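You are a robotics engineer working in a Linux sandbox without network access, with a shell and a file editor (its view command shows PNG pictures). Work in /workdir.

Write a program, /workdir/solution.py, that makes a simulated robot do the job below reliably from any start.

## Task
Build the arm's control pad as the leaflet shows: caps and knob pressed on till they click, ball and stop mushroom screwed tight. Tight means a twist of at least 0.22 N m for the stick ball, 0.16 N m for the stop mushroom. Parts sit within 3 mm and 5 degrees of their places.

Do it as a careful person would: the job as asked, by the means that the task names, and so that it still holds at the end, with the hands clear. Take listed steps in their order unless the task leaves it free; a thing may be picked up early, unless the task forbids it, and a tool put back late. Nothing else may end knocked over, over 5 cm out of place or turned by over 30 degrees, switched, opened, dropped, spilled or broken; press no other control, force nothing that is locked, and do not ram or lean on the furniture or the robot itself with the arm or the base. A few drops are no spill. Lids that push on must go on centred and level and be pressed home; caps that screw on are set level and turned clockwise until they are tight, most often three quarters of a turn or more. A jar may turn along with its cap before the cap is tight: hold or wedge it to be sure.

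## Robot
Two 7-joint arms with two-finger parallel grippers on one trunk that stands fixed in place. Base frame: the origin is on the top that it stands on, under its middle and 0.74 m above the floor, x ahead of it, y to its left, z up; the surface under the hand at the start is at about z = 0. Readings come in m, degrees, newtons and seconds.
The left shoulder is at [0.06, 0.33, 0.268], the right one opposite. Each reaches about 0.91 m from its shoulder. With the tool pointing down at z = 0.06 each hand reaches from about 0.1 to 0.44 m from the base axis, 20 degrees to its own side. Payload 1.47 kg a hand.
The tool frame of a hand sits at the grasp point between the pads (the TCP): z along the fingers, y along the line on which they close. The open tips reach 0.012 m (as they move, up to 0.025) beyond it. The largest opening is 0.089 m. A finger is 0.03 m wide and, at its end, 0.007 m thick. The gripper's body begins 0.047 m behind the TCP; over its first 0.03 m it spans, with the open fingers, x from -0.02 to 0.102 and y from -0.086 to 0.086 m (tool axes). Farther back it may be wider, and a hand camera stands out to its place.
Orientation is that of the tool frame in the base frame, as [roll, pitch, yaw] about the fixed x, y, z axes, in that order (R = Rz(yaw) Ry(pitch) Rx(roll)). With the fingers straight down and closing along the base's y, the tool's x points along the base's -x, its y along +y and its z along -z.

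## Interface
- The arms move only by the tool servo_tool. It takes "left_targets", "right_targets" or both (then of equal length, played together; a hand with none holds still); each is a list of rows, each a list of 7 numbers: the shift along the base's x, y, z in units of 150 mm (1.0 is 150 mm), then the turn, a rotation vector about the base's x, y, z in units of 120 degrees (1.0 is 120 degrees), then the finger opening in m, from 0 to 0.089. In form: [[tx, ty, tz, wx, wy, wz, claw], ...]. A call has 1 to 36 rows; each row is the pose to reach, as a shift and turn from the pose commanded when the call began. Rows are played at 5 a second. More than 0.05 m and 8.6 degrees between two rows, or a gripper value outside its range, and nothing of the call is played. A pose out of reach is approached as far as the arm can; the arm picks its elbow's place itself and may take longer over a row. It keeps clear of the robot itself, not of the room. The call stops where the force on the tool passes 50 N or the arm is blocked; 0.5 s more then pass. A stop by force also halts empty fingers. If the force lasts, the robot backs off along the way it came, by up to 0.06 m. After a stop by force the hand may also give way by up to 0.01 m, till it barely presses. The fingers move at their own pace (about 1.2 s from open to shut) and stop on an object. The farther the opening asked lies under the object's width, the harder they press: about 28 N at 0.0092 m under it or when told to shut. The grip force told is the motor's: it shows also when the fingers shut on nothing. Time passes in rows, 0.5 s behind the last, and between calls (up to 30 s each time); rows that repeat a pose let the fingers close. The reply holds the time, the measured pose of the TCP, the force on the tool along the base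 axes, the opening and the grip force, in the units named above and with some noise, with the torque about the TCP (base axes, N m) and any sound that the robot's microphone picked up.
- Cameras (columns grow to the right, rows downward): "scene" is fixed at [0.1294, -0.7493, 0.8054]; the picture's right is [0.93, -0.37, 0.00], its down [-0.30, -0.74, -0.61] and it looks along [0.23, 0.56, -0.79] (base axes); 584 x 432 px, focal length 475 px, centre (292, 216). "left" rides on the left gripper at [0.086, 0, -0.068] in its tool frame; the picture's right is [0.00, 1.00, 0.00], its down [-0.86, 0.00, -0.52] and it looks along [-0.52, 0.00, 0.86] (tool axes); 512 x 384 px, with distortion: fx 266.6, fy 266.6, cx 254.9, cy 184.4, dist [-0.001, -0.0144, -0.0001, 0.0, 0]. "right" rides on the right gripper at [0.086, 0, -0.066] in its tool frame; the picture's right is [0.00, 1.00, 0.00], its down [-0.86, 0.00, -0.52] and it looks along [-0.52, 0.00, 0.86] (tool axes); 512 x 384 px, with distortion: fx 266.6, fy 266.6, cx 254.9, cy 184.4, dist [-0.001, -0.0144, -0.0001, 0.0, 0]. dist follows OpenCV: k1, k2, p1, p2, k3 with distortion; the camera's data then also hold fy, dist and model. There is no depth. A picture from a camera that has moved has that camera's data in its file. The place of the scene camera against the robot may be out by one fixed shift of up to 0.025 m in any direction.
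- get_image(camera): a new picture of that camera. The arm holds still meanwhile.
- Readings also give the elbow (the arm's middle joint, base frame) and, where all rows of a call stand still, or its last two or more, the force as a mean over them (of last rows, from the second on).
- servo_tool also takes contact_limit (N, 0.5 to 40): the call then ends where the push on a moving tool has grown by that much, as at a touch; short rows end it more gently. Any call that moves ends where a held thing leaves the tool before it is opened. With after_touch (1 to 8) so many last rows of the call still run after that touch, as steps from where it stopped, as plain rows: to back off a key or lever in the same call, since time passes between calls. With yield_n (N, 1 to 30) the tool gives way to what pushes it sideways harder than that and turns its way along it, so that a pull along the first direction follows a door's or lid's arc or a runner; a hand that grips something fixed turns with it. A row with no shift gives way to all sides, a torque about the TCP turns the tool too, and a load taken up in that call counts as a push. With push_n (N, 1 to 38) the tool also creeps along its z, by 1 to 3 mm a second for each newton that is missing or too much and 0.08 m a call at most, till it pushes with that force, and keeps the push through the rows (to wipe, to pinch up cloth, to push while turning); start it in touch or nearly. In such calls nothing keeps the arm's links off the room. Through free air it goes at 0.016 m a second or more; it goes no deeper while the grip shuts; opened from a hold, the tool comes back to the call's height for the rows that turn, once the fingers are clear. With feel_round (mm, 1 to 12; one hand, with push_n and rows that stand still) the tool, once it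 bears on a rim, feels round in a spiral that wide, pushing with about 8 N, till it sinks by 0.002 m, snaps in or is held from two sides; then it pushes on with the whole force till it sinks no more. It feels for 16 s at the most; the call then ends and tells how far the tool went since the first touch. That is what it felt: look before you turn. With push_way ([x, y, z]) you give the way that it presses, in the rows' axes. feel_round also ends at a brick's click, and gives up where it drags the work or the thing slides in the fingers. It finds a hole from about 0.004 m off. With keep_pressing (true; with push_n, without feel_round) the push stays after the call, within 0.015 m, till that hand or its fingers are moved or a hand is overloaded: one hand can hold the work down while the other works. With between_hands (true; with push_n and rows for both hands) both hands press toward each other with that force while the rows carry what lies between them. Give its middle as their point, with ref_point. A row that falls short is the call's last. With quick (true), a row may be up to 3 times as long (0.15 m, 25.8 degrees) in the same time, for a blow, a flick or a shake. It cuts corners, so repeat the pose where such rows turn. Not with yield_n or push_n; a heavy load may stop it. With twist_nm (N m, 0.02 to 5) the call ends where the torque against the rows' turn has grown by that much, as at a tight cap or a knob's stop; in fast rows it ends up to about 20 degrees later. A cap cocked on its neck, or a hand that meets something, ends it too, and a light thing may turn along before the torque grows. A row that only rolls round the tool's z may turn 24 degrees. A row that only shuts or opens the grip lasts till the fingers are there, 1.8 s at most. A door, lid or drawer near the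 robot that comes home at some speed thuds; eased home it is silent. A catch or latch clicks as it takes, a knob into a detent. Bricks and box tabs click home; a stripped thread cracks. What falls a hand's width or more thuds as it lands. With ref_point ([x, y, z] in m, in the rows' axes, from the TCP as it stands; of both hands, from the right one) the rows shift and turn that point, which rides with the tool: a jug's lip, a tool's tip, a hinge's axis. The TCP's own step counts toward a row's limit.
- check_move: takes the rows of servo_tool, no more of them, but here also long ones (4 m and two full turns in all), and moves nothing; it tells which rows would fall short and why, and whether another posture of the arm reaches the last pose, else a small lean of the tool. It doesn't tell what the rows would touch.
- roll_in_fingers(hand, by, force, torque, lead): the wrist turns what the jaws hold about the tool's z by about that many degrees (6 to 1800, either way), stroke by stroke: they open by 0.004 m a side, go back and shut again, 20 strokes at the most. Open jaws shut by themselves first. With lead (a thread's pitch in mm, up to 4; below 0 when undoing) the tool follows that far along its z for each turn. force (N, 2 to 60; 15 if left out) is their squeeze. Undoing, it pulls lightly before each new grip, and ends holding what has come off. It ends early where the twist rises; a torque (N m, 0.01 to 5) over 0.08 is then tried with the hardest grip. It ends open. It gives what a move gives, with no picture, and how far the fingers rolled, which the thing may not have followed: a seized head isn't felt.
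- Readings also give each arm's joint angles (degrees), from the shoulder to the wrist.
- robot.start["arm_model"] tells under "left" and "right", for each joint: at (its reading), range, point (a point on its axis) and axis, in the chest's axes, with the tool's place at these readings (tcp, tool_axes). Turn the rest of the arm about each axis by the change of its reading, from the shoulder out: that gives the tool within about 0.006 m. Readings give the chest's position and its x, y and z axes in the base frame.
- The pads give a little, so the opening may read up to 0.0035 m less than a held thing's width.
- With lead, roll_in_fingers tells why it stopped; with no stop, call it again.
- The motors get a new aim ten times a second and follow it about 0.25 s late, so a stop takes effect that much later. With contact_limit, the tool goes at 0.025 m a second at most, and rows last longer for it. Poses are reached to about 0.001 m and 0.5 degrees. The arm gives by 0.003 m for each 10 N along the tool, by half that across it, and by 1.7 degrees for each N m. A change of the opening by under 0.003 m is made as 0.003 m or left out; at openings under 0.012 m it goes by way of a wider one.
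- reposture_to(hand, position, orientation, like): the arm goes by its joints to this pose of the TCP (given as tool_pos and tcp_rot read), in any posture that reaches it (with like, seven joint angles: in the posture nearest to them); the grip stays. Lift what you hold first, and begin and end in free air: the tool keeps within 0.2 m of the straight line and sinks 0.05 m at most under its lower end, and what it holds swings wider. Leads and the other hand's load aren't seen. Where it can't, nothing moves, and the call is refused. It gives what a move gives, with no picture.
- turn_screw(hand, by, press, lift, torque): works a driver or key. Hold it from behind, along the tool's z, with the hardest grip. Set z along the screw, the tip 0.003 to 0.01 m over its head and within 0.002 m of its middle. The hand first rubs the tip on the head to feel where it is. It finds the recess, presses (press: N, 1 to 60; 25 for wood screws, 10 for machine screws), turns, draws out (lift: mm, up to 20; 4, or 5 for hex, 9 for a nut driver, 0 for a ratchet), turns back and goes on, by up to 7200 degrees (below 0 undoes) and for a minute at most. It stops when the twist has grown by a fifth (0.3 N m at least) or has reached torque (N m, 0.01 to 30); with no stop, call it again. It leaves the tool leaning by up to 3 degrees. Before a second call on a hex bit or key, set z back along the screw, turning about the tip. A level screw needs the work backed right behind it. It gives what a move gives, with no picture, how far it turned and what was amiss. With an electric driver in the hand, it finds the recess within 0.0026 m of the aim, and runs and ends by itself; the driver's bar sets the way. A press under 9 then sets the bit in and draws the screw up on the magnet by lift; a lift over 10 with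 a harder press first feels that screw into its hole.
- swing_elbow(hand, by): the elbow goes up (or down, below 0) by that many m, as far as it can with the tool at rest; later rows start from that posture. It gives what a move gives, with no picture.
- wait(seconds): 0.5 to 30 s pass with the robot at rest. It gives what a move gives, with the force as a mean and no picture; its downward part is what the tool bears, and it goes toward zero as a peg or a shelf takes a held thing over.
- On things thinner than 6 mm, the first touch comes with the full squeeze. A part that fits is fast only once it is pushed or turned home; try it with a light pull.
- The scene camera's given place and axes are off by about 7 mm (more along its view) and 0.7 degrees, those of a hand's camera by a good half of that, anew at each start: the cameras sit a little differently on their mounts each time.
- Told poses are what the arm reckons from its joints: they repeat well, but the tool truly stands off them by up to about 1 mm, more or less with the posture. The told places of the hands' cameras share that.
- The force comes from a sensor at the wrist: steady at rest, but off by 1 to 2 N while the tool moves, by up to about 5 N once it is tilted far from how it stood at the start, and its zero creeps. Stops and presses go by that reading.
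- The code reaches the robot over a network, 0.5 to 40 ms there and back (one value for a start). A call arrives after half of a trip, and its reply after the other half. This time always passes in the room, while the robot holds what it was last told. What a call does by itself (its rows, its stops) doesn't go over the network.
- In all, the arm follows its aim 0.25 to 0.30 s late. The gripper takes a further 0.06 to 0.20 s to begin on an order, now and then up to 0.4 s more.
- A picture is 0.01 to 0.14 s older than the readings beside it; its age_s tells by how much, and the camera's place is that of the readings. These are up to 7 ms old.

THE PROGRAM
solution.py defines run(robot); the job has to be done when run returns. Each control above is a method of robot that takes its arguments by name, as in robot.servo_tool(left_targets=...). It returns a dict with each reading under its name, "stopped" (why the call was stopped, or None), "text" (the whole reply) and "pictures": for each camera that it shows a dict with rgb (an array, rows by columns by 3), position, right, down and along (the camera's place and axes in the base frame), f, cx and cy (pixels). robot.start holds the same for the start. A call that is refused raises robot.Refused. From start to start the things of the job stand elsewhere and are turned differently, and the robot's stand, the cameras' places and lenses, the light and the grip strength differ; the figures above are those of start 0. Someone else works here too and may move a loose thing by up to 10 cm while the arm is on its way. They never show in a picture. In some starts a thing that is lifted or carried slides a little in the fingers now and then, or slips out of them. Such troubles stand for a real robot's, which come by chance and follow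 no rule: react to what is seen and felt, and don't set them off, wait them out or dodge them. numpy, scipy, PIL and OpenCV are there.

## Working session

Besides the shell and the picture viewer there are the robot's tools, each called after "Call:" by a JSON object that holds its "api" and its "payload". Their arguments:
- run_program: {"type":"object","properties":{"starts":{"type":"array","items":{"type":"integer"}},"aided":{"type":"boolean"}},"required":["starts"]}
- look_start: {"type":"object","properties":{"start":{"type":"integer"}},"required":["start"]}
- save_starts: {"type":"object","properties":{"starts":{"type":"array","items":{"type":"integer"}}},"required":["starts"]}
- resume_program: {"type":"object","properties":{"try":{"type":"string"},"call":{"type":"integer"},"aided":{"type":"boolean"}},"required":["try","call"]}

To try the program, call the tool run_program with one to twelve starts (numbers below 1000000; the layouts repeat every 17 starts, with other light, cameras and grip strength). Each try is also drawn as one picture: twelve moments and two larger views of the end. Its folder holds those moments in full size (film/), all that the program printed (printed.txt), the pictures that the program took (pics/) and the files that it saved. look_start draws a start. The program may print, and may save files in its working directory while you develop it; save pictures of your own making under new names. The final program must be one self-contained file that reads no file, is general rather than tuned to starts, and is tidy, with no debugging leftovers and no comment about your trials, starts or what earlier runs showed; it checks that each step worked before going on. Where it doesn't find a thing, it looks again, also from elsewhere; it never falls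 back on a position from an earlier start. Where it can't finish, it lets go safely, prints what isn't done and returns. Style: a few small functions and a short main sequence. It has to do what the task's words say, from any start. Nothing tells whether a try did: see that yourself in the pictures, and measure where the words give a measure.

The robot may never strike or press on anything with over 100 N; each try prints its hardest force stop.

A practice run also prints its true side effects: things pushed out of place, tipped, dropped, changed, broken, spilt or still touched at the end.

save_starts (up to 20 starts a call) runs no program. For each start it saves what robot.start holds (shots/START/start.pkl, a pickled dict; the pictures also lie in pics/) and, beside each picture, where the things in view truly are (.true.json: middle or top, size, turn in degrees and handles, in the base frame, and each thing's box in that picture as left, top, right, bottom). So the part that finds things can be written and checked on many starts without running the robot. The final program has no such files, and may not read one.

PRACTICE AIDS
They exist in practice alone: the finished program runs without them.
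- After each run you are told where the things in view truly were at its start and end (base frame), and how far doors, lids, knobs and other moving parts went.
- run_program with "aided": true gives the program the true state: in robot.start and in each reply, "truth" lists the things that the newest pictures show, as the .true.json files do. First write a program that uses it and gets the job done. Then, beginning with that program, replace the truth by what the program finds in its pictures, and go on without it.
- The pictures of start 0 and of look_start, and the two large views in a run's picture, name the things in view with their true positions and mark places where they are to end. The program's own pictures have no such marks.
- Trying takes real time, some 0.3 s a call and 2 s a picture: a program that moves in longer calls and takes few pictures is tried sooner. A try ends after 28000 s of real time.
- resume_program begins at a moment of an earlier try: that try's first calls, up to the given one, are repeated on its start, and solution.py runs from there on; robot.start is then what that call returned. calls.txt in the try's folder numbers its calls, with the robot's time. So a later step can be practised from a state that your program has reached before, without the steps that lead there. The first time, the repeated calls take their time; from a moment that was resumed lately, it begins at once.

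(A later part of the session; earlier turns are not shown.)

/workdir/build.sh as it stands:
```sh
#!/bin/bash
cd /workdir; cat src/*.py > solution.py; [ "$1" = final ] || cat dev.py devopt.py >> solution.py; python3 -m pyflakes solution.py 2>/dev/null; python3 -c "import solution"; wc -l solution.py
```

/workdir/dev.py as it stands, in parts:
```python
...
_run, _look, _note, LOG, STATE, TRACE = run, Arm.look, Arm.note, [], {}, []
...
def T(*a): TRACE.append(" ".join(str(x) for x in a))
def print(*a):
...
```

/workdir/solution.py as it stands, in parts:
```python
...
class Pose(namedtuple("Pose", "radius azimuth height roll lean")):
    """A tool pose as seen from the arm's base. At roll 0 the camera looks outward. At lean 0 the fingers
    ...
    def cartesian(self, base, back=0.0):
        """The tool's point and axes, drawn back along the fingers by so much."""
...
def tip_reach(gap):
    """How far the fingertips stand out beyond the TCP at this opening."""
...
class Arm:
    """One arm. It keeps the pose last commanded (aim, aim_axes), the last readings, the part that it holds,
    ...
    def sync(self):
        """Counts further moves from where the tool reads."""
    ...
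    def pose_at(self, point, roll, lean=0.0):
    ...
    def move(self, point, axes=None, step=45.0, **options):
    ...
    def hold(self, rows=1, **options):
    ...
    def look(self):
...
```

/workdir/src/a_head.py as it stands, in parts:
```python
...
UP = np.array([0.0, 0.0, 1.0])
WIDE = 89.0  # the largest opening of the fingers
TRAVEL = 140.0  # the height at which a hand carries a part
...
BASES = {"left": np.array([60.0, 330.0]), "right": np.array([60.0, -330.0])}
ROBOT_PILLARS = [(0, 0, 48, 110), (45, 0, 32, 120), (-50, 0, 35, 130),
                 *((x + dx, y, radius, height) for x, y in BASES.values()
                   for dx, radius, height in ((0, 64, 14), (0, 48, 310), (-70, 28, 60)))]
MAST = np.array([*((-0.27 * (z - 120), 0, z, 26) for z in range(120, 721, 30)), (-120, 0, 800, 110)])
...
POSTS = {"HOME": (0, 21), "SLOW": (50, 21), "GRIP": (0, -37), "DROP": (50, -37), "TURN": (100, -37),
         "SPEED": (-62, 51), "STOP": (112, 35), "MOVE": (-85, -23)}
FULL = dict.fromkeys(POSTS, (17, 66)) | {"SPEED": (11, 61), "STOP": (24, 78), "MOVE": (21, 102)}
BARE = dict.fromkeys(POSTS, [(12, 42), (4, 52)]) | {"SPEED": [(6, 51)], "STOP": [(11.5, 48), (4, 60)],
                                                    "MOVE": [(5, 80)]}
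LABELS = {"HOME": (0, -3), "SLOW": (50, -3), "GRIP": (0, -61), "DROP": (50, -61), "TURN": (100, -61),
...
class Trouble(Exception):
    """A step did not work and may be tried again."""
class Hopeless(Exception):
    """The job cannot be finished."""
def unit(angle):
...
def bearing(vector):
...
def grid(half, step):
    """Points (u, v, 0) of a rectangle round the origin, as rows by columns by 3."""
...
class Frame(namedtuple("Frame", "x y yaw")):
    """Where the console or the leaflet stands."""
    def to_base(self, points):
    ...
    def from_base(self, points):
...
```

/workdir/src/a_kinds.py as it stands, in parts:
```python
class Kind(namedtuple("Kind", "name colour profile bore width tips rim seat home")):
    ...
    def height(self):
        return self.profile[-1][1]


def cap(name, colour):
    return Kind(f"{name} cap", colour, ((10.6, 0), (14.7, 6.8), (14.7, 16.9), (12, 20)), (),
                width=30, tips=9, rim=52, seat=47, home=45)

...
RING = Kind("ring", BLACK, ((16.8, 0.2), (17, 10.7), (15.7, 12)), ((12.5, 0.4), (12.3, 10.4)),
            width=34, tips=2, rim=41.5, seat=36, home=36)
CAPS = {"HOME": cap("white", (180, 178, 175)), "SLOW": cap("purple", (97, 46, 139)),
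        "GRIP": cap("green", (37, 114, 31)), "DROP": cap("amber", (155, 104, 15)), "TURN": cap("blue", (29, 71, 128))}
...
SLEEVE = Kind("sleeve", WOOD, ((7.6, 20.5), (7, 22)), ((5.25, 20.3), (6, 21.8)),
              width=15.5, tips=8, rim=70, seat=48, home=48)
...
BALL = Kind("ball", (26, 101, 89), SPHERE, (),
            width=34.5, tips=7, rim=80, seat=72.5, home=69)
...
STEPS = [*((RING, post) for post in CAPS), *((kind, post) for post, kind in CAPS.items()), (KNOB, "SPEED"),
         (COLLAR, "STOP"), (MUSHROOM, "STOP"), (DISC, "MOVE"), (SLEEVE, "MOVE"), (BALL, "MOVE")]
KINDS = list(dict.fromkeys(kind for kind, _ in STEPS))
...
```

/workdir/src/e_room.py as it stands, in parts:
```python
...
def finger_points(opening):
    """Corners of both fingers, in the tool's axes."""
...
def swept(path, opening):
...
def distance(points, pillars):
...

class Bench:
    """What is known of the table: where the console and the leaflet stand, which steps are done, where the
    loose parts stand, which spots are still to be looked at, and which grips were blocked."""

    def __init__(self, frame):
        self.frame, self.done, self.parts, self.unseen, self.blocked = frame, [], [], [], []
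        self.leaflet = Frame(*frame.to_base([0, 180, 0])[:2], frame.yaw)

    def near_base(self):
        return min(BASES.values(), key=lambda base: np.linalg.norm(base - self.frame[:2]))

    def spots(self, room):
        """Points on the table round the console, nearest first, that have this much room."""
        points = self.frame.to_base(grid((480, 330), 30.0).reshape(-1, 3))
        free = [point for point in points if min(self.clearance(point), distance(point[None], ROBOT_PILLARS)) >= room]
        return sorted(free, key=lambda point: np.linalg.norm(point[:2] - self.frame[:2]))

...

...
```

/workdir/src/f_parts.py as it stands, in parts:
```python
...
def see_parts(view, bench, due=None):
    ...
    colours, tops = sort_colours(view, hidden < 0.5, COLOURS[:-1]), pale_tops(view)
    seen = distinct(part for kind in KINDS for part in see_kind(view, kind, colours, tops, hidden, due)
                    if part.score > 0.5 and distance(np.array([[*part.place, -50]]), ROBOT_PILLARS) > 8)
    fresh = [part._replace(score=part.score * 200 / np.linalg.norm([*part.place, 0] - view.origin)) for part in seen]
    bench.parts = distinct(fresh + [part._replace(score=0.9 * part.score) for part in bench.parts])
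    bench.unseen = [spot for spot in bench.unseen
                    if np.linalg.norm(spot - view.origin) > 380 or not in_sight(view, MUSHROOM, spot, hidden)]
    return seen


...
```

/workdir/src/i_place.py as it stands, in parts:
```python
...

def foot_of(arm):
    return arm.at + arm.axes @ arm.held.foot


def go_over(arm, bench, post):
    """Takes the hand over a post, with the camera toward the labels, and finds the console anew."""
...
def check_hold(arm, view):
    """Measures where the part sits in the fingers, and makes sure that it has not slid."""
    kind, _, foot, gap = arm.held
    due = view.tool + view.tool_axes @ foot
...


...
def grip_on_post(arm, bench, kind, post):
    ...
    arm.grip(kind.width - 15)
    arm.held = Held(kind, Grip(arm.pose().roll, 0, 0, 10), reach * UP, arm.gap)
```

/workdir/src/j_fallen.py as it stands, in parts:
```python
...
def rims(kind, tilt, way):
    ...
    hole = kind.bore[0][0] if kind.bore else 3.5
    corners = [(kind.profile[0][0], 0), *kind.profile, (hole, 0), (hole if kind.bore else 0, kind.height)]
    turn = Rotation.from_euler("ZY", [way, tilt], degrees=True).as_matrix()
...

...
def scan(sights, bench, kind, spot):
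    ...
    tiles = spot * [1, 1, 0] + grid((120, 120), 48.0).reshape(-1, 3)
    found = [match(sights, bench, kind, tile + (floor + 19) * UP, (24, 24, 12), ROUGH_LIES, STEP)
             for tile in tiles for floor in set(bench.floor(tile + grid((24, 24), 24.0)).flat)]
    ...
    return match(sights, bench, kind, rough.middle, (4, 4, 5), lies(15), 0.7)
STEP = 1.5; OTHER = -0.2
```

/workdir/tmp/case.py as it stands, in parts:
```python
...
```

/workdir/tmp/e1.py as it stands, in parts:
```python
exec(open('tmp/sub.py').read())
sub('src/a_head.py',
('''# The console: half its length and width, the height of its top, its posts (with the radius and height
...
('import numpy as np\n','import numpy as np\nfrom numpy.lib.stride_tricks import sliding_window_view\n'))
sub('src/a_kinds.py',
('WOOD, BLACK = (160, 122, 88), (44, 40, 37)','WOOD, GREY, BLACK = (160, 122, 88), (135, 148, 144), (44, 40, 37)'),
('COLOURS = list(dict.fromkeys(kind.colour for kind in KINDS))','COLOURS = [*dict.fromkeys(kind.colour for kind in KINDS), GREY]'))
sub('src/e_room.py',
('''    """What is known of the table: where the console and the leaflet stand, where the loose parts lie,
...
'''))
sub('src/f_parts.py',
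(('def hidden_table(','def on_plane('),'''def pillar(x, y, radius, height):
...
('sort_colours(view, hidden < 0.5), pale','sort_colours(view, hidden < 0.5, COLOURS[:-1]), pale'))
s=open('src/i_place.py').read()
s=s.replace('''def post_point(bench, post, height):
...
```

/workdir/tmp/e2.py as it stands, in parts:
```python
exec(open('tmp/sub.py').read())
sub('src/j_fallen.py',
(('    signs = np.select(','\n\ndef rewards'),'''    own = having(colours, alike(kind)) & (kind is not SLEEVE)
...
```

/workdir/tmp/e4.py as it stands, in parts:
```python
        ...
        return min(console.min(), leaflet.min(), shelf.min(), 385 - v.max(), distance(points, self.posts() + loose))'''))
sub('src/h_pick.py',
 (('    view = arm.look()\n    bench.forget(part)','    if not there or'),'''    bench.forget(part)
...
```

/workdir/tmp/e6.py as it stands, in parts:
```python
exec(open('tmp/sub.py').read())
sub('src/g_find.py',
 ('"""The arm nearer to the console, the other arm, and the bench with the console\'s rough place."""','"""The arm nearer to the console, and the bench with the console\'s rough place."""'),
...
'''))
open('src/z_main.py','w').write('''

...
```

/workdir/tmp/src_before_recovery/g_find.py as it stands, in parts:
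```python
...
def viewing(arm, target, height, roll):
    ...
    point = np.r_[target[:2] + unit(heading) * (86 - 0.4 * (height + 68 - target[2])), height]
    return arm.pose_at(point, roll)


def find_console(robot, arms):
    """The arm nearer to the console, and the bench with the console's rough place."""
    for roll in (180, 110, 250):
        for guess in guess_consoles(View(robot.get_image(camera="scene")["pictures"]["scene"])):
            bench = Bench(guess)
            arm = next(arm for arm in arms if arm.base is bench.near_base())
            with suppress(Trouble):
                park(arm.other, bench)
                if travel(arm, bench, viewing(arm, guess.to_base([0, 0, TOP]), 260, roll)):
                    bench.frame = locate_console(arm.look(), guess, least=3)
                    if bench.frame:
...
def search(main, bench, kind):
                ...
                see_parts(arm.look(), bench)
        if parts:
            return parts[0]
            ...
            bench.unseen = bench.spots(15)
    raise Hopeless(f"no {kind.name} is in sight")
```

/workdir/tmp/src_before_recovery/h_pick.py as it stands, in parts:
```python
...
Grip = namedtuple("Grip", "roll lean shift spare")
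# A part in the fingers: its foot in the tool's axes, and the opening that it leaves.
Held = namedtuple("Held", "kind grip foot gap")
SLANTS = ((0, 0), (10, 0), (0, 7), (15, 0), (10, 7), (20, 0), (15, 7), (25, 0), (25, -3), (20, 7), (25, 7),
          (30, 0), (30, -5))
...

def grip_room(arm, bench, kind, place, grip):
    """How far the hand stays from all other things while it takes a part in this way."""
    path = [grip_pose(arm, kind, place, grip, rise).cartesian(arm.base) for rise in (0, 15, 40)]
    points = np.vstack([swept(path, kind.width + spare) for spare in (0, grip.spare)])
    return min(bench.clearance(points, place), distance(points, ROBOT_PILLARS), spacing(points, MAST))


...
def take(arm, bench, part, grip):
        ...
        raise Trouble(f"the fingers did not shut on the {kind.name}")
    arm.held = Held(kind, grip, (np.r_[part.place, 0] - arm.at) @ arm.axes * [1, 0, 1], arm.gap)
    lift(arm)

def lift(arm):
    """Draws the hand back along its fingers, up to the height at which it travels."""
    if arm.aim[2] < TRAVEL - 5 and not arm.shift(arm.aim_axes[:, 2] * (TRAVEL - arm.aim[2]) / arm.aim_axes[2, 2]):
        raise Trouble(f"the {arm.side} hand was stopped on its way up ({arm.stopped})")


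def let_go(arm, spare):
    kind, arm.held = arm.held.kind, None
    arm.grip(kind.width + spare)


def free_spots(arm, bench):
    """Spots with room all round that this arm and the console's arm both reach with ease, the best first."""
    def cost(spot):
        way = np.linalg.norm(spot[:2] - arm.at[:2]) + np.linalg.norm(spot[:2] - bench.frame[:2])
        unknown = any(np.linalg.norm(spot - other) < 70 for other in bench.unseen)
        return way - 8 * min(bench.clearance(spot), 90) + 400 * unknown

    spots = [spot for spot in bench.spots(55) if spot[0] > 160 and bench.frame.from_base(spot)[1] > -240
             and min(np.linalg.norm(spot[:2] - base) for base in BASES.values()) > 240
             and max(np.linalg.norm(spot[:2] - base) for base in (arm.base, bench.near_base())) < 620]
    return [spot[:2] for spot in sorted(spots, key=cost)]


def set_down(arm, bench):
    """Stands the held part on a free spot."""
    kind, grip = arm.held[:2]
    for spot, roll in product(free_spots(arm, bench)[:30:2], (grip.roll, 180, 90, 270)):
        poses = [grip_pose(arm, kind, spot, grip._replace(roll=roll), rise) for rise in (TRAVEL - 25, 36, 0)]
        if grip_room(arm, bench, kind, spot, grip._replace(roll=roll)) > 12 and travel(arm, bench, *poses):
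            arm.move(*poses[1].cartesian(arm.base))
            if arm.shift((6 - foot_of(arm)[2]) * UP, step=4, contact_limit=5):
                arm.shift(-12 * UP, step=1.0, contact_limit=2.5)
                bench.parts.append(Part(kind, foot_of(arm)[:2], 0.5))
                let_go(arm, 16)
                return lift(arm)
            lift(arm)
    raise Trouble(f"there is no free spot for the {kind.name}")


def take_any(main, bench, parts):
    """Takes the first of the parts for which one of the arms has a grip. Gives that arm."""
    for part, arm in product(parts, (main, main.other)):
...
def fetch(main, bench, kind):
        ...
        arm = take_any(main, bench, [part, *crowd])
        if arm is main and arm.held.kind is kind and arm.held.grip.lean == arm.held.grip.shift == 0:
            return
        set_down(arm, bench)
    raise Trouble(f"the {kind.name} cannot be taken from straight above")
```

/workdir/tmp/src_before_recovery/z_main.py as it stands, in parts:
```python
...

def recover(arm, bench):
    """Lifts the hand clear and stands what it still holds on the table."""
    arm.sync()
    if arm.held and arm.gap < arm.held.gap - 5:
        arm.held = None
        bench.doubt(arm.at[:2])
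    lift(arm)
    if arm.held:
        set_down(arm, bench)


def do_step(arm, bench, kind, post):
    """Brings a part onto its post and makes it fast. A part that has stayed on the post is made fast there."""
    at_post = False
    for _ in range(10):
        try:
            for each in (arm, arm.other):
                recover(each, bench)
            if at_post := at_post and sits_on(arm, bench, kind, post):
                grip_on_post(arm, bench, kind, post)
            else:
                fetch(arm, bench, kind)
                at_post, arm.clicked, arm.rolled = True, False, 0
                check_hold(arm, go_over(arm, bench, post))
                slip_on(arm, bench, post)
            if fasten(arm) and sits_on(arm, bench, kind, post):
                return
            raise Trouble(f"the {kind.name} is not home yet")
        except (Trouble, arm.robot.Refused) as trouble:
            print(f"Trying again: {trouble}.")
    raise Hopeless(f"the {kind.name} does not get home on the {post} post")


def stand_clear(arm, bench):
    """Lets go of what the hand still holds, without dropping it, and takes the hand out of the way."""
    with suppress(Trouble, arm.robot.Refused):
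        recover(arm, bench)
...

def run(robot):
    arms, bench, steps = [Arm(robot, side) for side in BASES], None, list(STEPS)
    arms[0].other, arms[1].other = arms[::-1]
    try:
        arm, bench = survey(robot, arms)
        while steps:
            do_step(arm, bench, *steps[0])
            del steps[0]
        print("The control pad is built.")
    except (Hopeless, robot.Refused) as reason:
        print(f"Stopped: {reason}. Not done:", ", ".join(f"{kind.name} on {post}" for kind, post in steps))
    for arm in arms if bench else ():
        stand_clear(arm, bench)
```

```bash
cd /workdir; export OMP_NUM_THREADS=1; cat > tmp/t49.py <<'EOF'
exec(open('/workdir/tmp/case.py').read())
from multiprocessing import Pool
cv2.setNumThreads(1)
def one(i):
    d,B,K=case(i); rng=np.random.default_rng(i)
    if len(d['N'])<2 or d['c'][2]<0: return []
    out=[]
    for K2 in (SLEEVE,RING,CAPS['HOME'],KINDS[rng.integers(len(KINDS))]):
        S=[(v,evidence(v,B,K2)) for v in d['N']]
        if K2 is not K:
            f=fit_closely(S,B,K2,d['c']); out.append(('same',K2.name,K.name,round(f.score,2)))
        p=d['c']+np.r_[65*unit(rng.uniform(0,360)),0]; p[2]=B.floor(p)+14
        f=fit_closely(S,B,K2,p); out.append(('off',K2.name,K.name,round(f.score,2)))
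    return out
if __name__=='__main__':
    with Pool(2) as p: R=sum(p.map(one,range(0,82,2),1),[])
    for mode in ('same','off'):
        for n in sorted({r[1] for r in R}):
            print(mode,n,[(r[2][:5],float(r[3])) for r in sorted([r for r in R if r[0]==mode and r[1]==n],key=lambda r:-r[3])[:5]])
EOF
time python3 tmp/t49.py
```

```text
same amber cap [('colla', 1.2200000286102295), ('ring', 0.49000000953674316), ('sleev', -0.019999999552965164)]
same ball [('mushr', 0.12999999523162842), ('colla', -0.019999999552965164)]
same blue cap [('colla', 0.17000000178813934), ('colla', 0.029999999329447746), ('sleev', -0.5099999904632568)]
same collar [('ring', -0.30000001192092896), ('dust ', -0.30000001192092896)]
same dust disc [('blue ', 0.18000000715255737), ('ball', 0.17000000178813934), ('blue ', 0.17000000178813934)]
same green cap [('sleev', -0.6100000143051147)]
same knob [('purpl', 1.5099999904632568), ('purpl', 1.3899999856948853), ('ball', 0.2800000011920929), ('white', 0.23999999463558197), ('dust ', 0.029999999329447746)]
same mushroom [('dust ', 0.5299999713897705), ('colla', 0.28999999165534973), ('blue ', 0.23000000417232513)]
same purple cap [('ring', 0.550000011920929), ('ring', 0.47999998927116394), ('green', 0.23999999463558197)]
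same ring [('blue ', 1.1399999856948853), ('purpl', 1.1100000143051147), ('ball', 1.0099999904632568), ('purpl', 1.0), ('blue ', 0.8999999761581421)]
same sleeve [('green', 1.0199999809265137), ('blue ', 0.9100000262260437), ('blue ', 0.9100000262260437), ('purpl', 0.8899999856948853), ('blue ', 0.8500000238418579)]
same white cap [('purpl', 1.6699999570846558), ('blue ', 1.6399999856948853), ('blue ', 1.5499999523162842), ('purpl', 1.4600000381469727), ('green', 1.4299999475479126)]
off amber cap [('sleev', -0.46000000834465027), ('colla', -0.8299999833106995), ('ring', -1.1100000143051147)]
off ball [('ball', 0.03999999910593033), ('mushr', 0.0), ('colla', -1.3600000143051147)]
off blue cap [('colla', -0.23000000417232513), ('colla', -1.0399999618530273), ('sleev', -1.2000000476837158)]
off collar [('colla', -0.20999999344348907), ('ring', -0.41999998688697815), ('dust ', -0.5099999904632568)]
off dust disc [('blue ', 0.009999999776482582), ('ball', -0.14000000059604645), ('blue ', -0.4699999988079071)]
off green cap [('sleev', -1.1200000047683716)]
off knob [('white', -0.25), ('dust ', -1.2699999809265137), ('purpl', -1.4600000381469727), ('dust ', -1.690000057220459), ('ball', -1.7400000095367432)]
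off mushroom [('mushr', -0.11999999731779099), ('colla', -0.6100000143051147), ('dust ', -0.6399999856948853), ('blue ', -1.0)]
off purple cap [('green', 0.009999999776482582), ('ring', -0.30000001192092896), ('ring', -1.2200000286102295)]
off ring [('white', 0.7200000286102295), ('sleev', 0.3199999928474426), ('colla', 0.30000001192092896), ('mushr', 0.20999999344348907), ('dust ', 0.15000000596046448)]
off sleeve [('colla', 0.3400000035762787), ('colla', 0.28999999165534973), ('ball', 0.25), ('green', 0.09000000357627869), ('colla', 0.07999999821186066)]
off white cap [('colla', 0.25), ('colla', 0.17000000178813934), ('ball', 0.10000000149011612), ('blue ', 0.05999999865889549), ('mushr', 0.029999999329447746)]
real	3m1.056s
user	5m8.504s
sys	0m37.608s
```

```bash
cd /workdir; export OMP_NUM_THREADS=1; cat > tmp/t50.py <<'EOF'
exec(open('/workdir/tmp/case.py').read())
from multiprocessing import Pool
cv2.setNumThreads(1)
def one(i):
    d,B,K=case(i)
    if len(d['N'])<2 or d['c'][2]<0: return ''
    seen=[(n,p) for n in 'FN' for v in d[n] for p in see_parts(v,B) if np.linalg.norm(p.place-d['c'][:2])<45]
    own=[n for n,p in seen if p.kind is K and np.linalg.norm(p.place-d['c'][:2])<10]
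    other=[(p.kind.name,round(p.score,2),round(np.linalg.norm(p.place-d['c'][:2]))) for n,p in seen if not(p.kind is K and np.linalg.norm(p.place-d['c'][:2])<10)]
    if d['c'][2]>35 and not seen: return ''
    return f"{i} {d['kind'][:6]} t{d['tilt']} z{d['c'][2]:.0f} own {''.join(own)} {other[:3] or ''}"
if __name__=='__main__':
    with Pool(2) as p: print('\n'.join(r for r in p.map(one,range(82),1) if r))
EOF
time python3 tmp/t50.py
```

```text
1 purple t0 z10 own FFNNNN 
11 amber  t0 z10 own FFFNN 
13 mushro t178 z14 own NN 
18 white  t180 z10 own FFNN 
23 knob t0 z10 own  
26 dust d t0 z6 own FFFFNNNN 
27 ball t159 z16 own FFNNNN 
29 white  t90 z15 own  [('mushroom', np.float64(0.89), 35), ('mushroom', np.float64(0.91), 35), ('mushroom', np.float64(0.99), 34)]
30 green  t180 z10 own FFFN 
32 blue c t180 z10 own FFFNNN 
34 collar t180 z6 own FFFNNNN 
35 dust d t180 z6 own FFFNNNN 
40 purple t180 z10 own FFFNNNN 
42 blue c t0 z46 own  [('blue cap', np.float64(1.0), 21)]
45 mushro t180 z14 own FFNNN [('sleeve', np.float32(0.65), 3), ('sleeve', np.float32(0.6), 3)]
46 dust d t0 z6 own FFFNNN [('ring', np.float64(0.58), 2)]
47 sleeve t0 z11 own FFFNNNN 
50 blue c t0 z10 own  
51 knob t90 z11 own FFNNN 
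52 collar t180 z6 own FFFNNNN 
53 dust d t0 z6 own  [('ring', np.float64(0.58), 4)]
61 knob t90 z11 own FFFFNNNN 
62 collar t180 z6 own FFFFNNNN 
63 mushro t56 z17 own FN 
66 mushro t56 z17 own  
67 dust d t0 z6 own FFFFNNNN 
70 dust d t0 z6 own FFFFNNNN 
79 dust d t0 z6 own FFFNNNN 
81 ball t0 z16 own NN 
real	2m29.973s
user	4m5.075s
sys	0m48.049s
```

```bash
cd /workdir; export OMP_NUM_THREADS=1; cat > tmp/e3.py <<'EOF'
exec(open('tmp/sub.py').read())
sub('src/a_head.py',
('''BARE = dict.fromkeys(POSTS, [(12, 42), (4, 52)]) | {"SPEED": [(6, 51)], "STOP": [(11.5, 48), (4, 60)],
                                                    "MOVE": [(5, 80)]}''','''BARE = dict.fromkeys(POSTS, [(12, 42), (7, 52)]) | {"SPEED": [(7, 51)], "STOP": [(11.5, 48), (7, 60)],
                                                    "MOVE": [(7, 80)]}'''))
sub('src/a_kinds.py',
('''        return self.profile[-1][1]
''','''        return self.profile[-1][1]

    @property
    def corners(self):
        return (self.profile[0][0], 0), *self.profile
'''))
sub('src/e_room.py',
(('class Bench:','    def near_base'),'''class Bench:
    """What is known of the table: where the console and the leaflet stand, which steps are done, where the loose
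    parts stand, which part may have fallen, which spots are still to be looked at, and which grips were blocked."""

    def __init__(self, frame):
        self.frame, self.done, self.parts, self.stray, self.unseen, self.blocked = frame, [], [], None, [], []
        self.leaflet = Frame(*frame.to_base([0, 180, 0])[:2], frame.yaw)

    def wanted(self):
        return [kind for kind, _ in STEPS[len(self.done):]]

    def misses(self, kind):
        return sum(part.kind is kind for part in self.parts) < self.wanted().count(kind)

'''))
sub('src/f_parts.py',
('''    seen = distinct(part for kind in KINDS for part in see_kind(view, kind, colours, tops, hidden, due)
''','''    kinds = [kind for kind in KINDS if kind in bench.wanted()]
    seen = distinct(part for kind in kinds for part in see_kind(view, kind, colours, tops, hidden, due)
'''),
('for part in bench.parts])\n','for part in bench.parts\n                                    if part.kind in kinds])\n'))
sub('src/g_find.py',
('''    return arm.pose_at(point, roll)
''','''    return arm.pose_at(point, roll)


def look_at(arm, bench, target, height, rolls):
    """Views of a point, one for each of the rolls that the arm can take there."""
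    park(arm.other, bench)
    arm.grip(WIDE)
    for goal in (viewing(arm, target, height, roll) for roll in rolls):
        if travel(arm, bench, goal._replace(radius=np.clip(goal.radius, 195, 620))):
            yield arm.look()
'''),
(('            park(arm.other, bench)\n            arm.grip(WIDE)\n            goals','        if parts:'),'''            for view in islice(look_at(arm, bench, spots[0], 220, (180, 100, 260)), 1):
                see_parts(view, bench)
'''),
('''    raise Hopeless(f"no {kind.name} is in sight")''','''    bench.stray = kind, bench.frame[:2]
    raise Trouble(f"no {kind.name} stands on the table")'''))
sub('src/h_pick.py',
('''# A part in the fingers: its foot in the tool's axes, and the opening that it leaves.
Held = namedtuple("Held", "kind grip foot gap")
''','''# A part in the fingers: its foot in the tool's axes, the lean at which it is upright, and the opening that it leaves.
Held = namedtuple("Held", "kind foot lean gap")
LEANS = ((-55, 35), (-40, 25), (-20, 15))  # how far the fingers may lean low over the table, and lesser limits
'''),
('''    points = np.vstack([swept(path, kind.width + spare) for spare in (0, grip.spare)])
    return min(bench.clearance(points, place), distance(points, ROBOT_PILLARS), spacing(points, MAST))
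''','''    return hand_room(bench, np.vstack([swept(path, kind.width + spare) for spare in (0, grip.spare)]), place)
'''),
('def grip_room(','''def hand_room(bench, points, but=None, posts=None):
    return min(bench.clearance(points, but, posts), distance(points, ROBOT_PILLARS), spacing(points, MAST))


def grip_room('''),
('Held(kind, grip, (np.r_[part.place, 0] - arm.at) @ arm.axes * [1, 0, 1], arm.gap)','Held(kind, (np.r_[part.place, 0] - arm.at) @ arm.axes * [1, 0, 1], grip.lean, arm.gap)'),
(('def lift(','def free_spots'),'''def lift(arm):
    """Takes the hand straight up to the height at which it travels."""
    if arm.aim[2] < TRAVEL - 5 and not arm.shift((TRAVEL - arm.aim[2]) * UP):
        raise Trouble(f"the {arm.side} hand was stopped on its way up ({arm.stopped})")


def comes_free(arm):
    """Pulls lightly at the gripped part. Lifts it if it follows, and tells whether it does."""
    start = arm.aim
    if not arm.shift(7 * UP, step=0.6, contact_limit=3.5):
        arm.move(start)
        return False
    lift(arm)
    return True


def let_go(arm, spare):
    kind, arm.held = arm.held.kind, None
    arm.grip(max(kind.width, arm.gap) + spare)


def foot_of(arm):
    return arm.at + arm.axes @ arm.held.foot


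def undersides(held, lean):
    """The heights of the fingers' lowest point and of the held part's, from the TCP, at this lean."""
    up, (cos, sin) = -np.array([unit(lean)[1], 0, unit(lean)[0]]), unit(held.lean - lean)
    part = held.foot @ up + min(height * cos - radius * abs(sin) for radius, height in held.kind.corners)
    return (finger_points(held.gap) @ up).min(), part


'''),
(('def set_down(','def take_any'),'''def set_down(arm, bench):
    """Stands the held part on a free spot, as nearly upright as the hand can lean. Gives its kind and place."""
    leans = dict.fromkeys(np.clip(arm.held.lean, *limits) for limits in LEANS)
    for lean, spot, roll in product(leans, free_spots(arm, bench)[:30:2], (arm.pose().roll, 180, 90, 270)):
        low = arm.pose_at(np.r_[spot, -min(undersides(arm.held, lean))], roll, lean)
        points = swept([low.cartesian(arm.base, back) for back in range(0, 41, 10)], round(arm.gap + 16))
        if hand_room(bench, points) > 12 and travel(arm, bench, low._replace(height=TRAVEL), low):
            if arm.shift((low.height + 8 - TRAVEL) * UP, step=4, contact_limit=5):
                arm.shift(-14 * UP, step=1.0, contact_limit=2.5)
                kind, place = arm.held.kind, foot_of(arm)[:2]
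                let_go(arm, 16)
                lift(arm)
                return kind, place
            lift(arm)
    raise Trouble(f"there is no free spot for the {arm.held.kind.name}")


'''),
('''        if arm is main and arm.held.kind is kind and arm.held.grip.lean == arm.held.grip.shift == 0:
            return
        set_down(arm, bench)
''','''        if arm is main and arm.held.kind is kind and arm.held.lean == 0 and abs(arm.held.foot[0]) < 3.5:
            return
        bench.parts.append(Part(*set_down(arm, bench), 0.5))
'''))
sub('src/i_place.py',
('''def foot_of(arm):
    return arm.at + arm.axes @ arm.held.foot


''',''),
('kind, _, foot, gap = arm.held','kind, foot, _, gap = arm.held'),
('Held(kind, Grip(arm.pose().roll, 0, 0, 10), reach * UP, arm.gap)','Held(kind, reach * UP, 0, arm.gap)'))
sub('src/j_fallen.py',
('[(kind.profile[0][0], 0), *kind.profile, (hole','[*kind.corners, (hole'),
('STEP = 1.5; OTHER = -0.2\n',''),('OTHER','-0.4'),('ROUGH_LIES, STEP','ROUGH_LIES, 1.5'))
sub('src/z_main.py',
(('def recover(','def stand_clear'),'''def recover(arm, bench):
    """Lifts the hand clear and stands what it still holds on the table. Notes where its part may be now."""
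    arm.sync()
    if arm.held and arm.gap < arm.held.gap - 5:
        bench.stray, arm.held = (arm.held.kind, arm.at[:2]), None
    lift(arm)
    if arm.held:
        bench.stray = set_down(arm, bench)


def do_step(arm, bench, kind, post):
    """Brings a part onto its post and makes it fast. A part that has stayed on the post is taken up there."""
    at_post = False
    for _ in range(12):
        try:
            for each in (arm, arm.other):
                recover(each, bench)
            if at_post := at_post and sits_on(arm, bench, kind, post):
                grip_on_post(arm, bench, kind, post)
            else:
                retrieve(arm, bench)
                fetch(arm, bench, kind)
            if not at_post or comes_free(arm):
                at_post, arm.clicked, arm.rolled, bench.stray = True, False, 0, (kind, bench.post(post)[:2])
                check_hold(arm, go_over(arm, bench, post))
                slip_on(arm, bench, post)
            if fasten(arm) and sits_on(arm, bench, kind, post):
                bench.done, bench.stray = [*bench.done, (kind, post)], None
                return
            raise Trouble(f"the {kind.name} is not home yet")
        except (Trouble, arm.robot.Refused) as trouble:
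            print(f"Trying again: {trouble}.")
    raise Hopeless(f"the {kind.name} does not get home on the {post} post")


'''),
(('def run(',None),'''def run(robot):
    arms, bench = [Arm(robot, side) for side in BASES], None
    arms[0].other, arms[1].other = arms[::-1]
    try:
        arm, bench = survey(robot, arms)
        for kind, post in STEPS:
            do_step(arm, bench, kind, post)
        print("The control pad is built.")
    except (Hopeless, robot.Refused) as reason:
        left = STEPS[len(bench.done) if bench else 0:]
        print(f"Stopped: {reason}. Not done:", ", ".join(f"{kind.name} on {post}" for kind, post in left))
    for arm in arms if bench else ():
        stand_clear(arm, bench)
'''))
EOF
python3 tmp/e3.py
cat > src/k_retrieve.py <<'EOF'


# ---------------------------------------------------------------- standing a fallen part up

def look_round(main, bench, kind, target, height):
    """Views of a point from four sides with their evidence for a stray part, and the parts of its kind that seem
    to stand there. The bench takes these in only if they have a through hole, for else they may be upside down."""
    arm = min((main, main.other), key=lambda arm: max(np.linalg.norm(target[:2] - arm.base), 640))
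    views = list(look_at(arm, bench, target, height, (45, 135, 225, 315)))
    seen = distinct(part for view in views for part in see_parts(view, bench) if part.kind is kind)
    bench.parts = [part for part in bench.parts if part.kind is not kind or kind.bore]
    return [(view, evidence(view, bench, kind)) for view in views], seen


def guesses(main, bench, kind, place):
    """Points at which a stray part may lie, looked for further and further from a place."""
    spots = [*place, 0] + grid((780, 780), 260.0).reshape(-1, 3)
    for spot in sorted(spots, key=lambda spot: np.linalg.norm(spot[:2] - place)):
        if bench.misses(kind) and (abs(bench.frame.from_base(spot)[:2]) < (560, 400)).all():
            sights, _ = look_round(main, bench, kind, spot, 220)
            matches = scan(sights, bench, kind, spot) if len(sights) > 1 and bench.misses(kind) else []
            yield from (fallen.middle for fallen in matches[:3] if fallen.score > 0.05 and bench.misses(kind))


def find_stray(main, bench, kind, place):
    """A part of this kind that has to be stood on the table, or None once all of them are known to stand there."""
    for guess in guesses(main, bench, kind, place):
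        sights, seen = look_round(main, bench, kind, guess, max(135, guess[2] + 90))
        if len(sights) > 1 and bench.misses(kind):
            fallen = fit_closely(sights, bench, kind, guess)
            seen = [part for part in seen if np.linalg.norm(part.place - fallen.middle[:2]) < 4]
            if fallen.score > (0.35 if kind is SLEEVE else 0.7):
                if fallen.tilt > 20 or not seen:
                    return fallen
                bench.parts += seen
    if bench.misses(kind):
        raise Hopeless(f"a {kind.name} is missing")
    return None


def stray_holds(fallen):
    """Ways to grip a stray part across its axis, as a merit, the heading, the grip and the hold that it gives.
    The best let the hand set it down upright and without a drop by leaning the other way."""
    kind, _, _, tilt, way = fallen
    turn, width = 180 if kind.bore else 360, 2 * kind.radius
    headings = range(0, 360, 15) if unit(tilt)[1] < 0.3 else (way, way + 180)
    for heading, lean in product(headings, (-55, -45, -30, -15, 0, 15, 25, 35)):
        upright = (bearing(unit(tilt) * [1, unit(way - heading)[0]]) + lean + 10 + turn / 2) % turn - 10 - turn / 2
        last = np.clip(upright, *LEANS[0])
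        for shift, depth in product((0, 7, -7), (9, 6, 3, 3 * (kind is BALL))):
            middle = np.array([shift, 0, tip_reach(width) - depth])
            held = Held(kind, middle + kind.height / 2 * np.array([unit(upright)[1], 0, unit(upright)[0]]), upright, width)
            drop = max(0, -np.subtract(*undersides(held, last)))
            merit = 3 * min(depth, 6) - max(abs(upright - last), 10) - 1.5 * drop - 0.1 * (abs(lean) + abs(last) + abs(shift))
            yield from ((merit + spare / 2, Grip(heading, lean, shift, spare), middle, held) for spare in (16, 8))


def stray_grips(arm, bench, fallen):
    """The best grips on a stray part that leave room for the hand: each with its pose and the hold that it gives."""
    holds, given = sorted(stray_holds(fallen), key=lambda hold: -hold[0]), []
    place = Part(fallen.kind, fallen.middle[:2], 0)
    for _, grip, middle, held in holds:
        point = fallen.middle - Pose(0, 0, 0, *grip[:2]).cartesian(0)[1] @ middle
        pose = arm.pose_at(point, (grip.roll - bearing(point[:2] - arm.base)) % 360, grip.lean)
        if 25 < pose.roll < 335 and grip[:2] not in given and not bench.was_blocked(place, grip):
            path = [pose.cartesian(arm.base, back) for back in range(0, 41, 10)]
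            points = np.vstack([swept(path, held.gap + spare) for spare in (0, grip.spare)])
            if min(points[:, 2].min(), hand_room(bench, points, place.place, bench.fittings())) > 1.2:
                given.append(grip[:2])
                yield grip, pose, held


def take_stray(main, bench, fallen):
    """Tries to take a stray part. Gives the arm that holds it, or None."""
    for arm in (main, main.other):
        if np.linalg.norm(fallen.middle[:2] - arm.base) > 800:
            continue
        for grip, pose, held in islice(stray_grips(arm, bench, fallen), 40):
            park(arm.other, bench)
            if travel(arm, bench, pose._replace(height=max(TRAVEL, pose.height + 50)), pose):
                bench.blocked.append((fallen.middle[:2], grip))
                arm.grip(held.gap + grip.spare)
                arm.move(*pose.cartesian(arm.base), step=4, contact_limit=4)
                if arm.at[2] < pose.height + 3:
                    arm.grip(held.kind.width - 15)
                    arm.held = held._replace(gap=arm.gap)
                    if held.kind.width - 3.5 < arm.gap < held.gap + 3.5 and comes_free(arm):
                        return arm
                    let_go(arm, grip.spare)
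                return lift(arm)
    raise Hopeless(f"the {fallen.kind.name} lies where no hand gets at it")


def retrieve(main, bench):
    """Finds a part that may have fallen, and turns it till it stands upright on the table."""
    for _ in range(12):
        if not bench.stray or not (fallen := find_stray(main, bench, *bench.stray)):
            bench.stray = None
            return
        bench.stray = fallen.kind, fallen.middle[:2]
        if arm := take_stray(main, bench, fallen):
            bench.stray = set_down(arm, bench)
    raise Hopeless(f"the {fallen.kind.name} cannot be stood upright")
EOF
./build.sh final; grep -n "post_point" dev.py tmp/t24.py; awk 'length>120' solution.py
```

```text
1563 solution.py
tmp/t24.py:38:            fetch(a,B,k); point=post_point(B,post,TRAVEL); heading=B.frame.yaw+(0 if POSTS[post][0]>=0 else 180)
            held = Held(kind, middle + kind.height / 2 * np.array([unit(upright)[1], 0, unit(upright)[0]]), upright, width)
            merit = 3 * min(depth, 6) - max(abs(upright - last), 10) - 1.5 * drop - 0.1 * (abs(lean) + abs(last) + abs(shift))
```

```bash
cd /workdir; export OMP_NUM_THREADS=1; sed -i 's/post_point(B,post,TRAVEL)/B.post(post,TRAVEL)/' tmp/t24.py
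cat > tmp/dev_drop.py <<'EOF'
TRUE_NAME = {"ring": "button ring", "knob": "speed knob", "collar": "stop collar", "mushroom": "stop mushroom", "dust disc": "dust disc", "sleeve": "stick sleeve", "ball": "stick ball"}
CHANCE = lambda kind: 0.25 if kind is RING else 0.35 if kind in CAPS.values() else 0.6
def drop_it(arm, bench, kind, post, rng):
    mode = rng.random(); target = bench.post(post, TRAVEL); held = arm.held; origin = arm.at
    if mode < 0.65:
        way = np.r_[origin[:2] - target[:2], 0]; d = np.linalg.norm(way); way /= d
        for far in (min(d, rng.uniform(120, 330)), 120, 80):
            S = target + far * way
            if np.linalg.norm(S[:2] - arm.base) > 210 and travel(arm, bench, arm.pose_at(S, 180)): break
        else: _go(arm, bench, post)
        step = rng.uniform(30, 75); path = arm.line(target, step=step); path += path[-1:] * 2
        rows = arm.rows(path); key = list(rows)[0]; k = rng.integers(0, max(1, len(path) - 3))
        for r in rows[key][k:]: r[6] = (kind.width + 12) / 1000
        arm.held = None; arm.note(arm.robot.servo_tool(**rows, quick=True)); arm.sync(); arm.opening = kind.width + 12
    else:
        check_hold(arm, _go(arm, bench, post))
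        if mode > 0.8: arm.shift((bench.post(post, kind.rim + rng.uniform(9, 40)) - foot_of(arm)))
        arm.shift(np.r_[rng.normal(0, 1.5, 2), 0])
        let_go(arm, 12); lift(arm)
    print("DROP", kind.name, "way" if mode < 0.65 else "post")
    arm.held = held; arm.grip(kind.width - 15)
_go, _fc, _sd, _sg, _sc = go_over, fit_closely, set_down, stray_grips, scan
def go_over(arm, bench, post):
    STATE["limit"] = 9000
    if arm.held and STATE.get("dropped") != STATE["step"]:
        STATE["dropped"] = STATE["step"]
        rng = STATE.setdefault("rng", np.random.default_rng(int(arm.robot.start["pictures"]["left"]["rgb"].astype(np.int64).sum())))
        if rng.random() < CHANCE(arm.held.kind): drop_it(arm, bench, arm.held.kind, post, rng)
    return _go(arm, bench, post)
def fit_closely(sights, bench, kind, centre):
    f = _fc(sights, bench, kind, centre); name = TRUE_NAME.get(kind.name, "button cap")
    ts = [t for e in LOG[-len(sights):] for t in e["truth"] or [] if t["name"] == name]
    t = min(ts, key=lambda t: np.linalg.norm(np.array(t["centre"]) * 1000 - f.middle), default=None)
    print(f"fit {f.score:.1f}", bench.frame.from_base(f.middle).round().astype(int), f"t{f.tilt}", *((f"true {t['tilt']} e{np.linalg.norm(np.array(t['centre']) * 1000 - f.middle):.0f}",) if t else ()))
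    return f
def scan(sights, bench, kind, spot):
    F = _sc(sights, bench, kind, spot)
    T("   SCAN", bench.frame.from_base(spot).round(), len(sights), [(round(float(f.score), 2), bench.frame.from_base(f.middle).round().tolist()) for f in F[:3]])
    return F
def stray_grips(arm, bench, fallen):
    for g in _sg(arm, bench, fallen):
        T("   GRIP", arm.side, g[0], "roll", round(g[1].roll), "upright", round(g[2].lean), "foot", g[2].foot); yield g
def set_down(arm, bench):
    held = arm.held; out = _sd(arm, bench); T("   SET", held.kind.name, "upright", round(held.lean), "lean", round(arm.pose().lean), bench.frame.from_base([*out[1], 0]).round()); return out
EOF
cp tmp/dev_drop.py devopt.py; ./build.sh; python3 tmp/t24.py "[0,5,12]" | tail -5
```

```text
1685 solution.pymultiprocessing.pool.RemoteTraceback: 
"""
Traceback (most recent call last):
  File "/workdir/tmp/t24.py", line 38, in one
    fetch(a,B,k); point=B.post(post,TRAVEL); heading=B.frame.yaw+(0 if POSTS[post][0]>=0 else 180)
    ~~~~~^^^^^^^
  File "<string>", line 1163, in fetch
ValueError: The truth value of an array with more than one element is ambiguous. Use a.any() or a.all()
"""

The above exception was the direct cause of the following exception:

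Traceback (most recent call last):
  File "/workdir/tmp/t24.py", line 46, in <module>
    for s in P.imap(one,eval(sys.argv[1])): print(s,flush=True)
             ~~~~~~^^^^^^^^^^^^^^^^^^^^^^^
ValueError: The truth value of an array with more than one element is ambiguous. Use a.any() or a.all()
```

Call:
{"api": "run_program", "payload": {"starts": [700,701], "aided": true}}

```text
start 700: the program ran to its end; ended at 640 s after 409 calls; force stops 0; side effects: none; picture: runs/046_start700/film.png
truly, at the start (base frame, m): pad console middle [0.356, -0.3, 0.04], turned -90.0 degrees; button ring middle [0.42, -0.484, 0.006], turned -52.0 degrees; button ring middle [0.5, -0.289, 0.006], turned -138.0 degrees; button ring middle [0.369, -0.104, 0.006], turned -122.0 degrees; button ring middle [0.476, -0.129, 0.006], turned -88.0 degrees; button ring middle [0.445, 0.007, 0.006], turned -85.0 degrees; dust disc middle [0.341, 0.148, 0.006], turned -129.0 degrees; stick sleeve middle [0.246, -0.032, 0.011], turned 9.0 degrees; button cap middle [0.162, -0.194, 0.01], turned 61.0 degrees; button cap middle [0.093, -0.253, 0.01], turned 69.0 degrees; button cap middle [0.309, -0.057, 0.01], turned 148.0 degrees; button cap middle [0.384, -0.58, 0.01], turned -152.0 degrees; button cap middle [0.579, 0.012, 0.01], turned -65.0 degrees; stick ball middle [0.235, -0.499, 0.016], turned 21.0 degrees; stop mushroom middle [0.177, -0.267, 0.014], turned -163.0 degrees; speed knob middle [0.443, -0.07, 0.01], turned -71.0 degrees
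truly, at the end (base frame, m): pad console middle [0.356, -0.3, 0.04], turned -90.0 degrees; button ring middle [0.32, -0.299, 0.042], turned 121.0 degrees; button ring middle [0.319, -0.349, 0.042], turned 143.0 degrees; button ring middle [0.378, -0.299, 0.042], turned -108.0 degrees; button ring middle [0.377, -0.349, 0.042], turned -64.0 degrees; button ring middle [0.319, -0.399, 0.042], turned -49.0 degrees; dust disc middle [0.341, 0.148, 0.006], turned -129.0 degrees; stick sleeve middle [0.246, -0.032, 0.011], turned 9.0 degrees; stop collar middle [0.206, -0.618, 0.006], turned -59.0 degrees; button cap middle [0.32, -0.299, 0.055], turned 99.0 degrees; button cap middle [0.093, -0.253, 0.01], turned 69.0 degrees; button cap middle [0.309, -0.057, 0.01], turned 148.0 degrees; button cap middle [0.378, -0.3, 0.055], turned -14.0 degrees; button cap middle [0.378, -0.35, 0.055], turned -132.0 degrees; stick ball middle [0.235, -0.499, 0.016], turned 21.0 degrees; stop mushroom middle [0.177, -0.267, 0.014], turned -163.0 degrees
75 DROP ring way
76 Trying again: the ring is no longer in the fingers.
78 !! sits_on failed ('ring', 'GRIP')
96 fit 0.7 [-6 41 47] t165 true 30 e2
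219 > ['heard: thud'] at [ 50.  21. 139.]
219 DROP purple cap way
220 Trying again: the purple cap is no longer in the fingers.
222 !! sits_on failed ('purple cap', 'SLOW')
275 fit 0.1 [-245  -43   10] t180 true 0 e5
322 fit 2.3 [-394  124    9] t0 true 0 e1
392 Trying again: the right hand was stopped on its way up (None).
393 Trying again: the right hand was stopped on its way up (None).
394 Trying again: the right hand was stopped on its way up (None).
395 Trying again: the right hand was stopped on its way up (None).
396 Trying again: the right hand was stopped on its way up (None).
397 Trying again: the right hand was stopped on its way up (None).
398 Trying again: the right hand was stopped on its way up (None).
399 Trying again: the right hand was stopped on its way up (None).
400 Trying again: the right hand was stopped on its way up (None).
401 Trying again: the right hand was stopped on its way up (None).
402 Trying again: the right hand was stopped on its way up (None).
403 Trying again: the right hand was stopped on its way up (None).
403 Stopped: the amber cap does not get home on the DROP post. Not done: amber cap on DROP, blue cap on TURN, knob on SPEED, collar on STOP, mushroom on STOP, dust disc on MOVE, sleeve on MOVE, ball on MOVE
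409 {'get_image': [106.0, 117.0], 'reposture_to': [122.0, 386.0], 'servo_tool': [181.0, 360.0]} cpu 86 pictures 105 real 946 sim 640

start 701: the program ran to its end; ended at 2445 s after 1586 calls; force stops 0; side effects: none; picture: runs/046_start701/film.png
truly, at the start (base frame, m): pad console middle [0.352, -0.212, 0.04], turned -97.0 degrees; button ring middle [0.187, -0.252, 0.006], turned -13.0 degrees; button ring middle [0.161, 0.135, 0.006], turned 166.0 degrees; button ring middle [0.349, 0.156, 0.006], turned 14.0 degrees; button ring middle [0.118, -0.082, 0.006], turned 53.0 degrees; button ring middle [0.35, -0.006, 0.006], turned 31.0 degrees; dust disc middle [0.221, -0.001, 0.006], turned 85.0 degrees; stick sleeve middle [0.273, -0.408, 0.011], turned 8.0 degrees; stop collar middle [0.252, -0.546, 0.006], turned 17.0 degrees; button cap middle [0.184, -0.152, 0.01], turned 74.0 degrees; button cap middle [0.553, -0.478, 0.01], turned 68.0 degrees; button cap middle [0.497, -0.132, 0.01], turned -82.0 degrees; button cap middle [0.484, -0.184, 0.01], turned 157.0 degrees; button cap middle [0.508, 0.005, 0.01], turned 59.0 degrees; stick ball middle [0.49, -0.464, 0.016], turned 87.0 degrees; stop mushroom middle [0.431, -0.455, 0.014], turned 90.0 degrees
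truly, at the end (base frame, m): pad console middle [0.352, -0.212, 0.04], turned -97.0 degrees; button ring middle [0.311, -0.256, 0.042], turned 19.0 degrees; button ring middle [0.368, -0.263, 0.042], turned 171.0 degrees; button ring middle [0.316, -0.207, 0.042], turned 38.0 degrees; button ring middle [0.219, -0.258, 0.017], turned -108.0 degrees; button ring middle [0.374, -0.214, 0.042], turned 66.0 degrees; dust disc middle [0.221, -0.001, 0.006], turned 85.0 degrees; stick sleeve middle [0.273, -0.408, 0.011], turned 8.0 degrees; stop collar middle [0.252, -0.546, 0.006], turned 17.0 degrees; button cap middle [0.184, -0.152, 0.01], turned 74.0 degrees; button cap middle [0.553, -0.478, 0.01], turned 68.0 degrees; button cap middle [0.497, -0.132, 0.01], turned -82.0 degrees; button cap middle [0.484, -0.184, 0.01], turned 157.0 degrees; button cap middle [0.508, 0.005, 0.01], turned 59.0 degrees; stick ball middle [0.49, -0.464, 0.016], turned 87.0 degrees; stop mushroom middle [0.435, -0.455, 0.014], turned 85.0 degrees
68 > ['heard: thud'] at [ 50.  21. 140.]
68 DROP ring way
69 Trying again: the ring is no longer in the fingers.
71 !! sits_on failed ('ring', 'SLOW')
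89 fit 0.5 [-43 128  10] t15 true 0 e120
98 fit 0.2 [ 1 25 42] t0 true 0 e4
116 fit 0.7 [234 166  17] t15 true 0 e111
125 fit 0.2 [345 -48   6] t0 true 0 e150
134 fit 0.2 [345 -49   6] t0 true 0 e151
152 fit 0.2 [  62 -128   17] t90 true 90 e0
196 fit 0.2 [162 267  18] t60 true 0 e225
278 Trying again: the ring is not where it was seen.
304 refused reposture_to it found no way there; nothing moved [ 86.  10.  -0. 106.  -0.  64.  80.] [0.1  0.19 0.22] from [77. 22. -1. 72.  1. 86. 80.]
304 refused reposture_to it found no way there; nothing moved [ 58.  12.  30. 106.  -6.  64.  85.] [0.1  0.19 0.22] from [77. 22. -1. 72.  1. 86. 80.]
353 Trying again: the ring is not where it was seen.
578 Trying again: no ring stands on the table.
591 Trying again: the ring is not where it was seen.
699 Trying again: the ring is not where it was seen.
920 Trying again: no ring stands on the table.
933 Trying again: the ring is not where it was seen.
1139 Trying again: no ring stands on the table.
1152 Trying again: the ring is not where it was seen.
1365 Trying again: no ring stands on the table.
1378 Trying again: the ring is not where it was seen.
1584 Trying again: no ring stands on the table.
1584 Stopped: the ring does not get home on the TURN post. Not done: ring on TURN, white cap on HOME, purple cap on SLOW, green cap on GRIP, amber cap on DROP, blue cap on TURN, knob on SPEED, collar on STOP, mushroom on STOP, dust disc on MOVE, sleeve on MOVE, ball on MOVE
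1586 {'get_image': [474.0, 505.0], 'reposture_to': [1020.0, 2226.0], 'servo_tool': [90.0, 173.0]} cpu 342 pictures 473 real 3235 sim 2445
```

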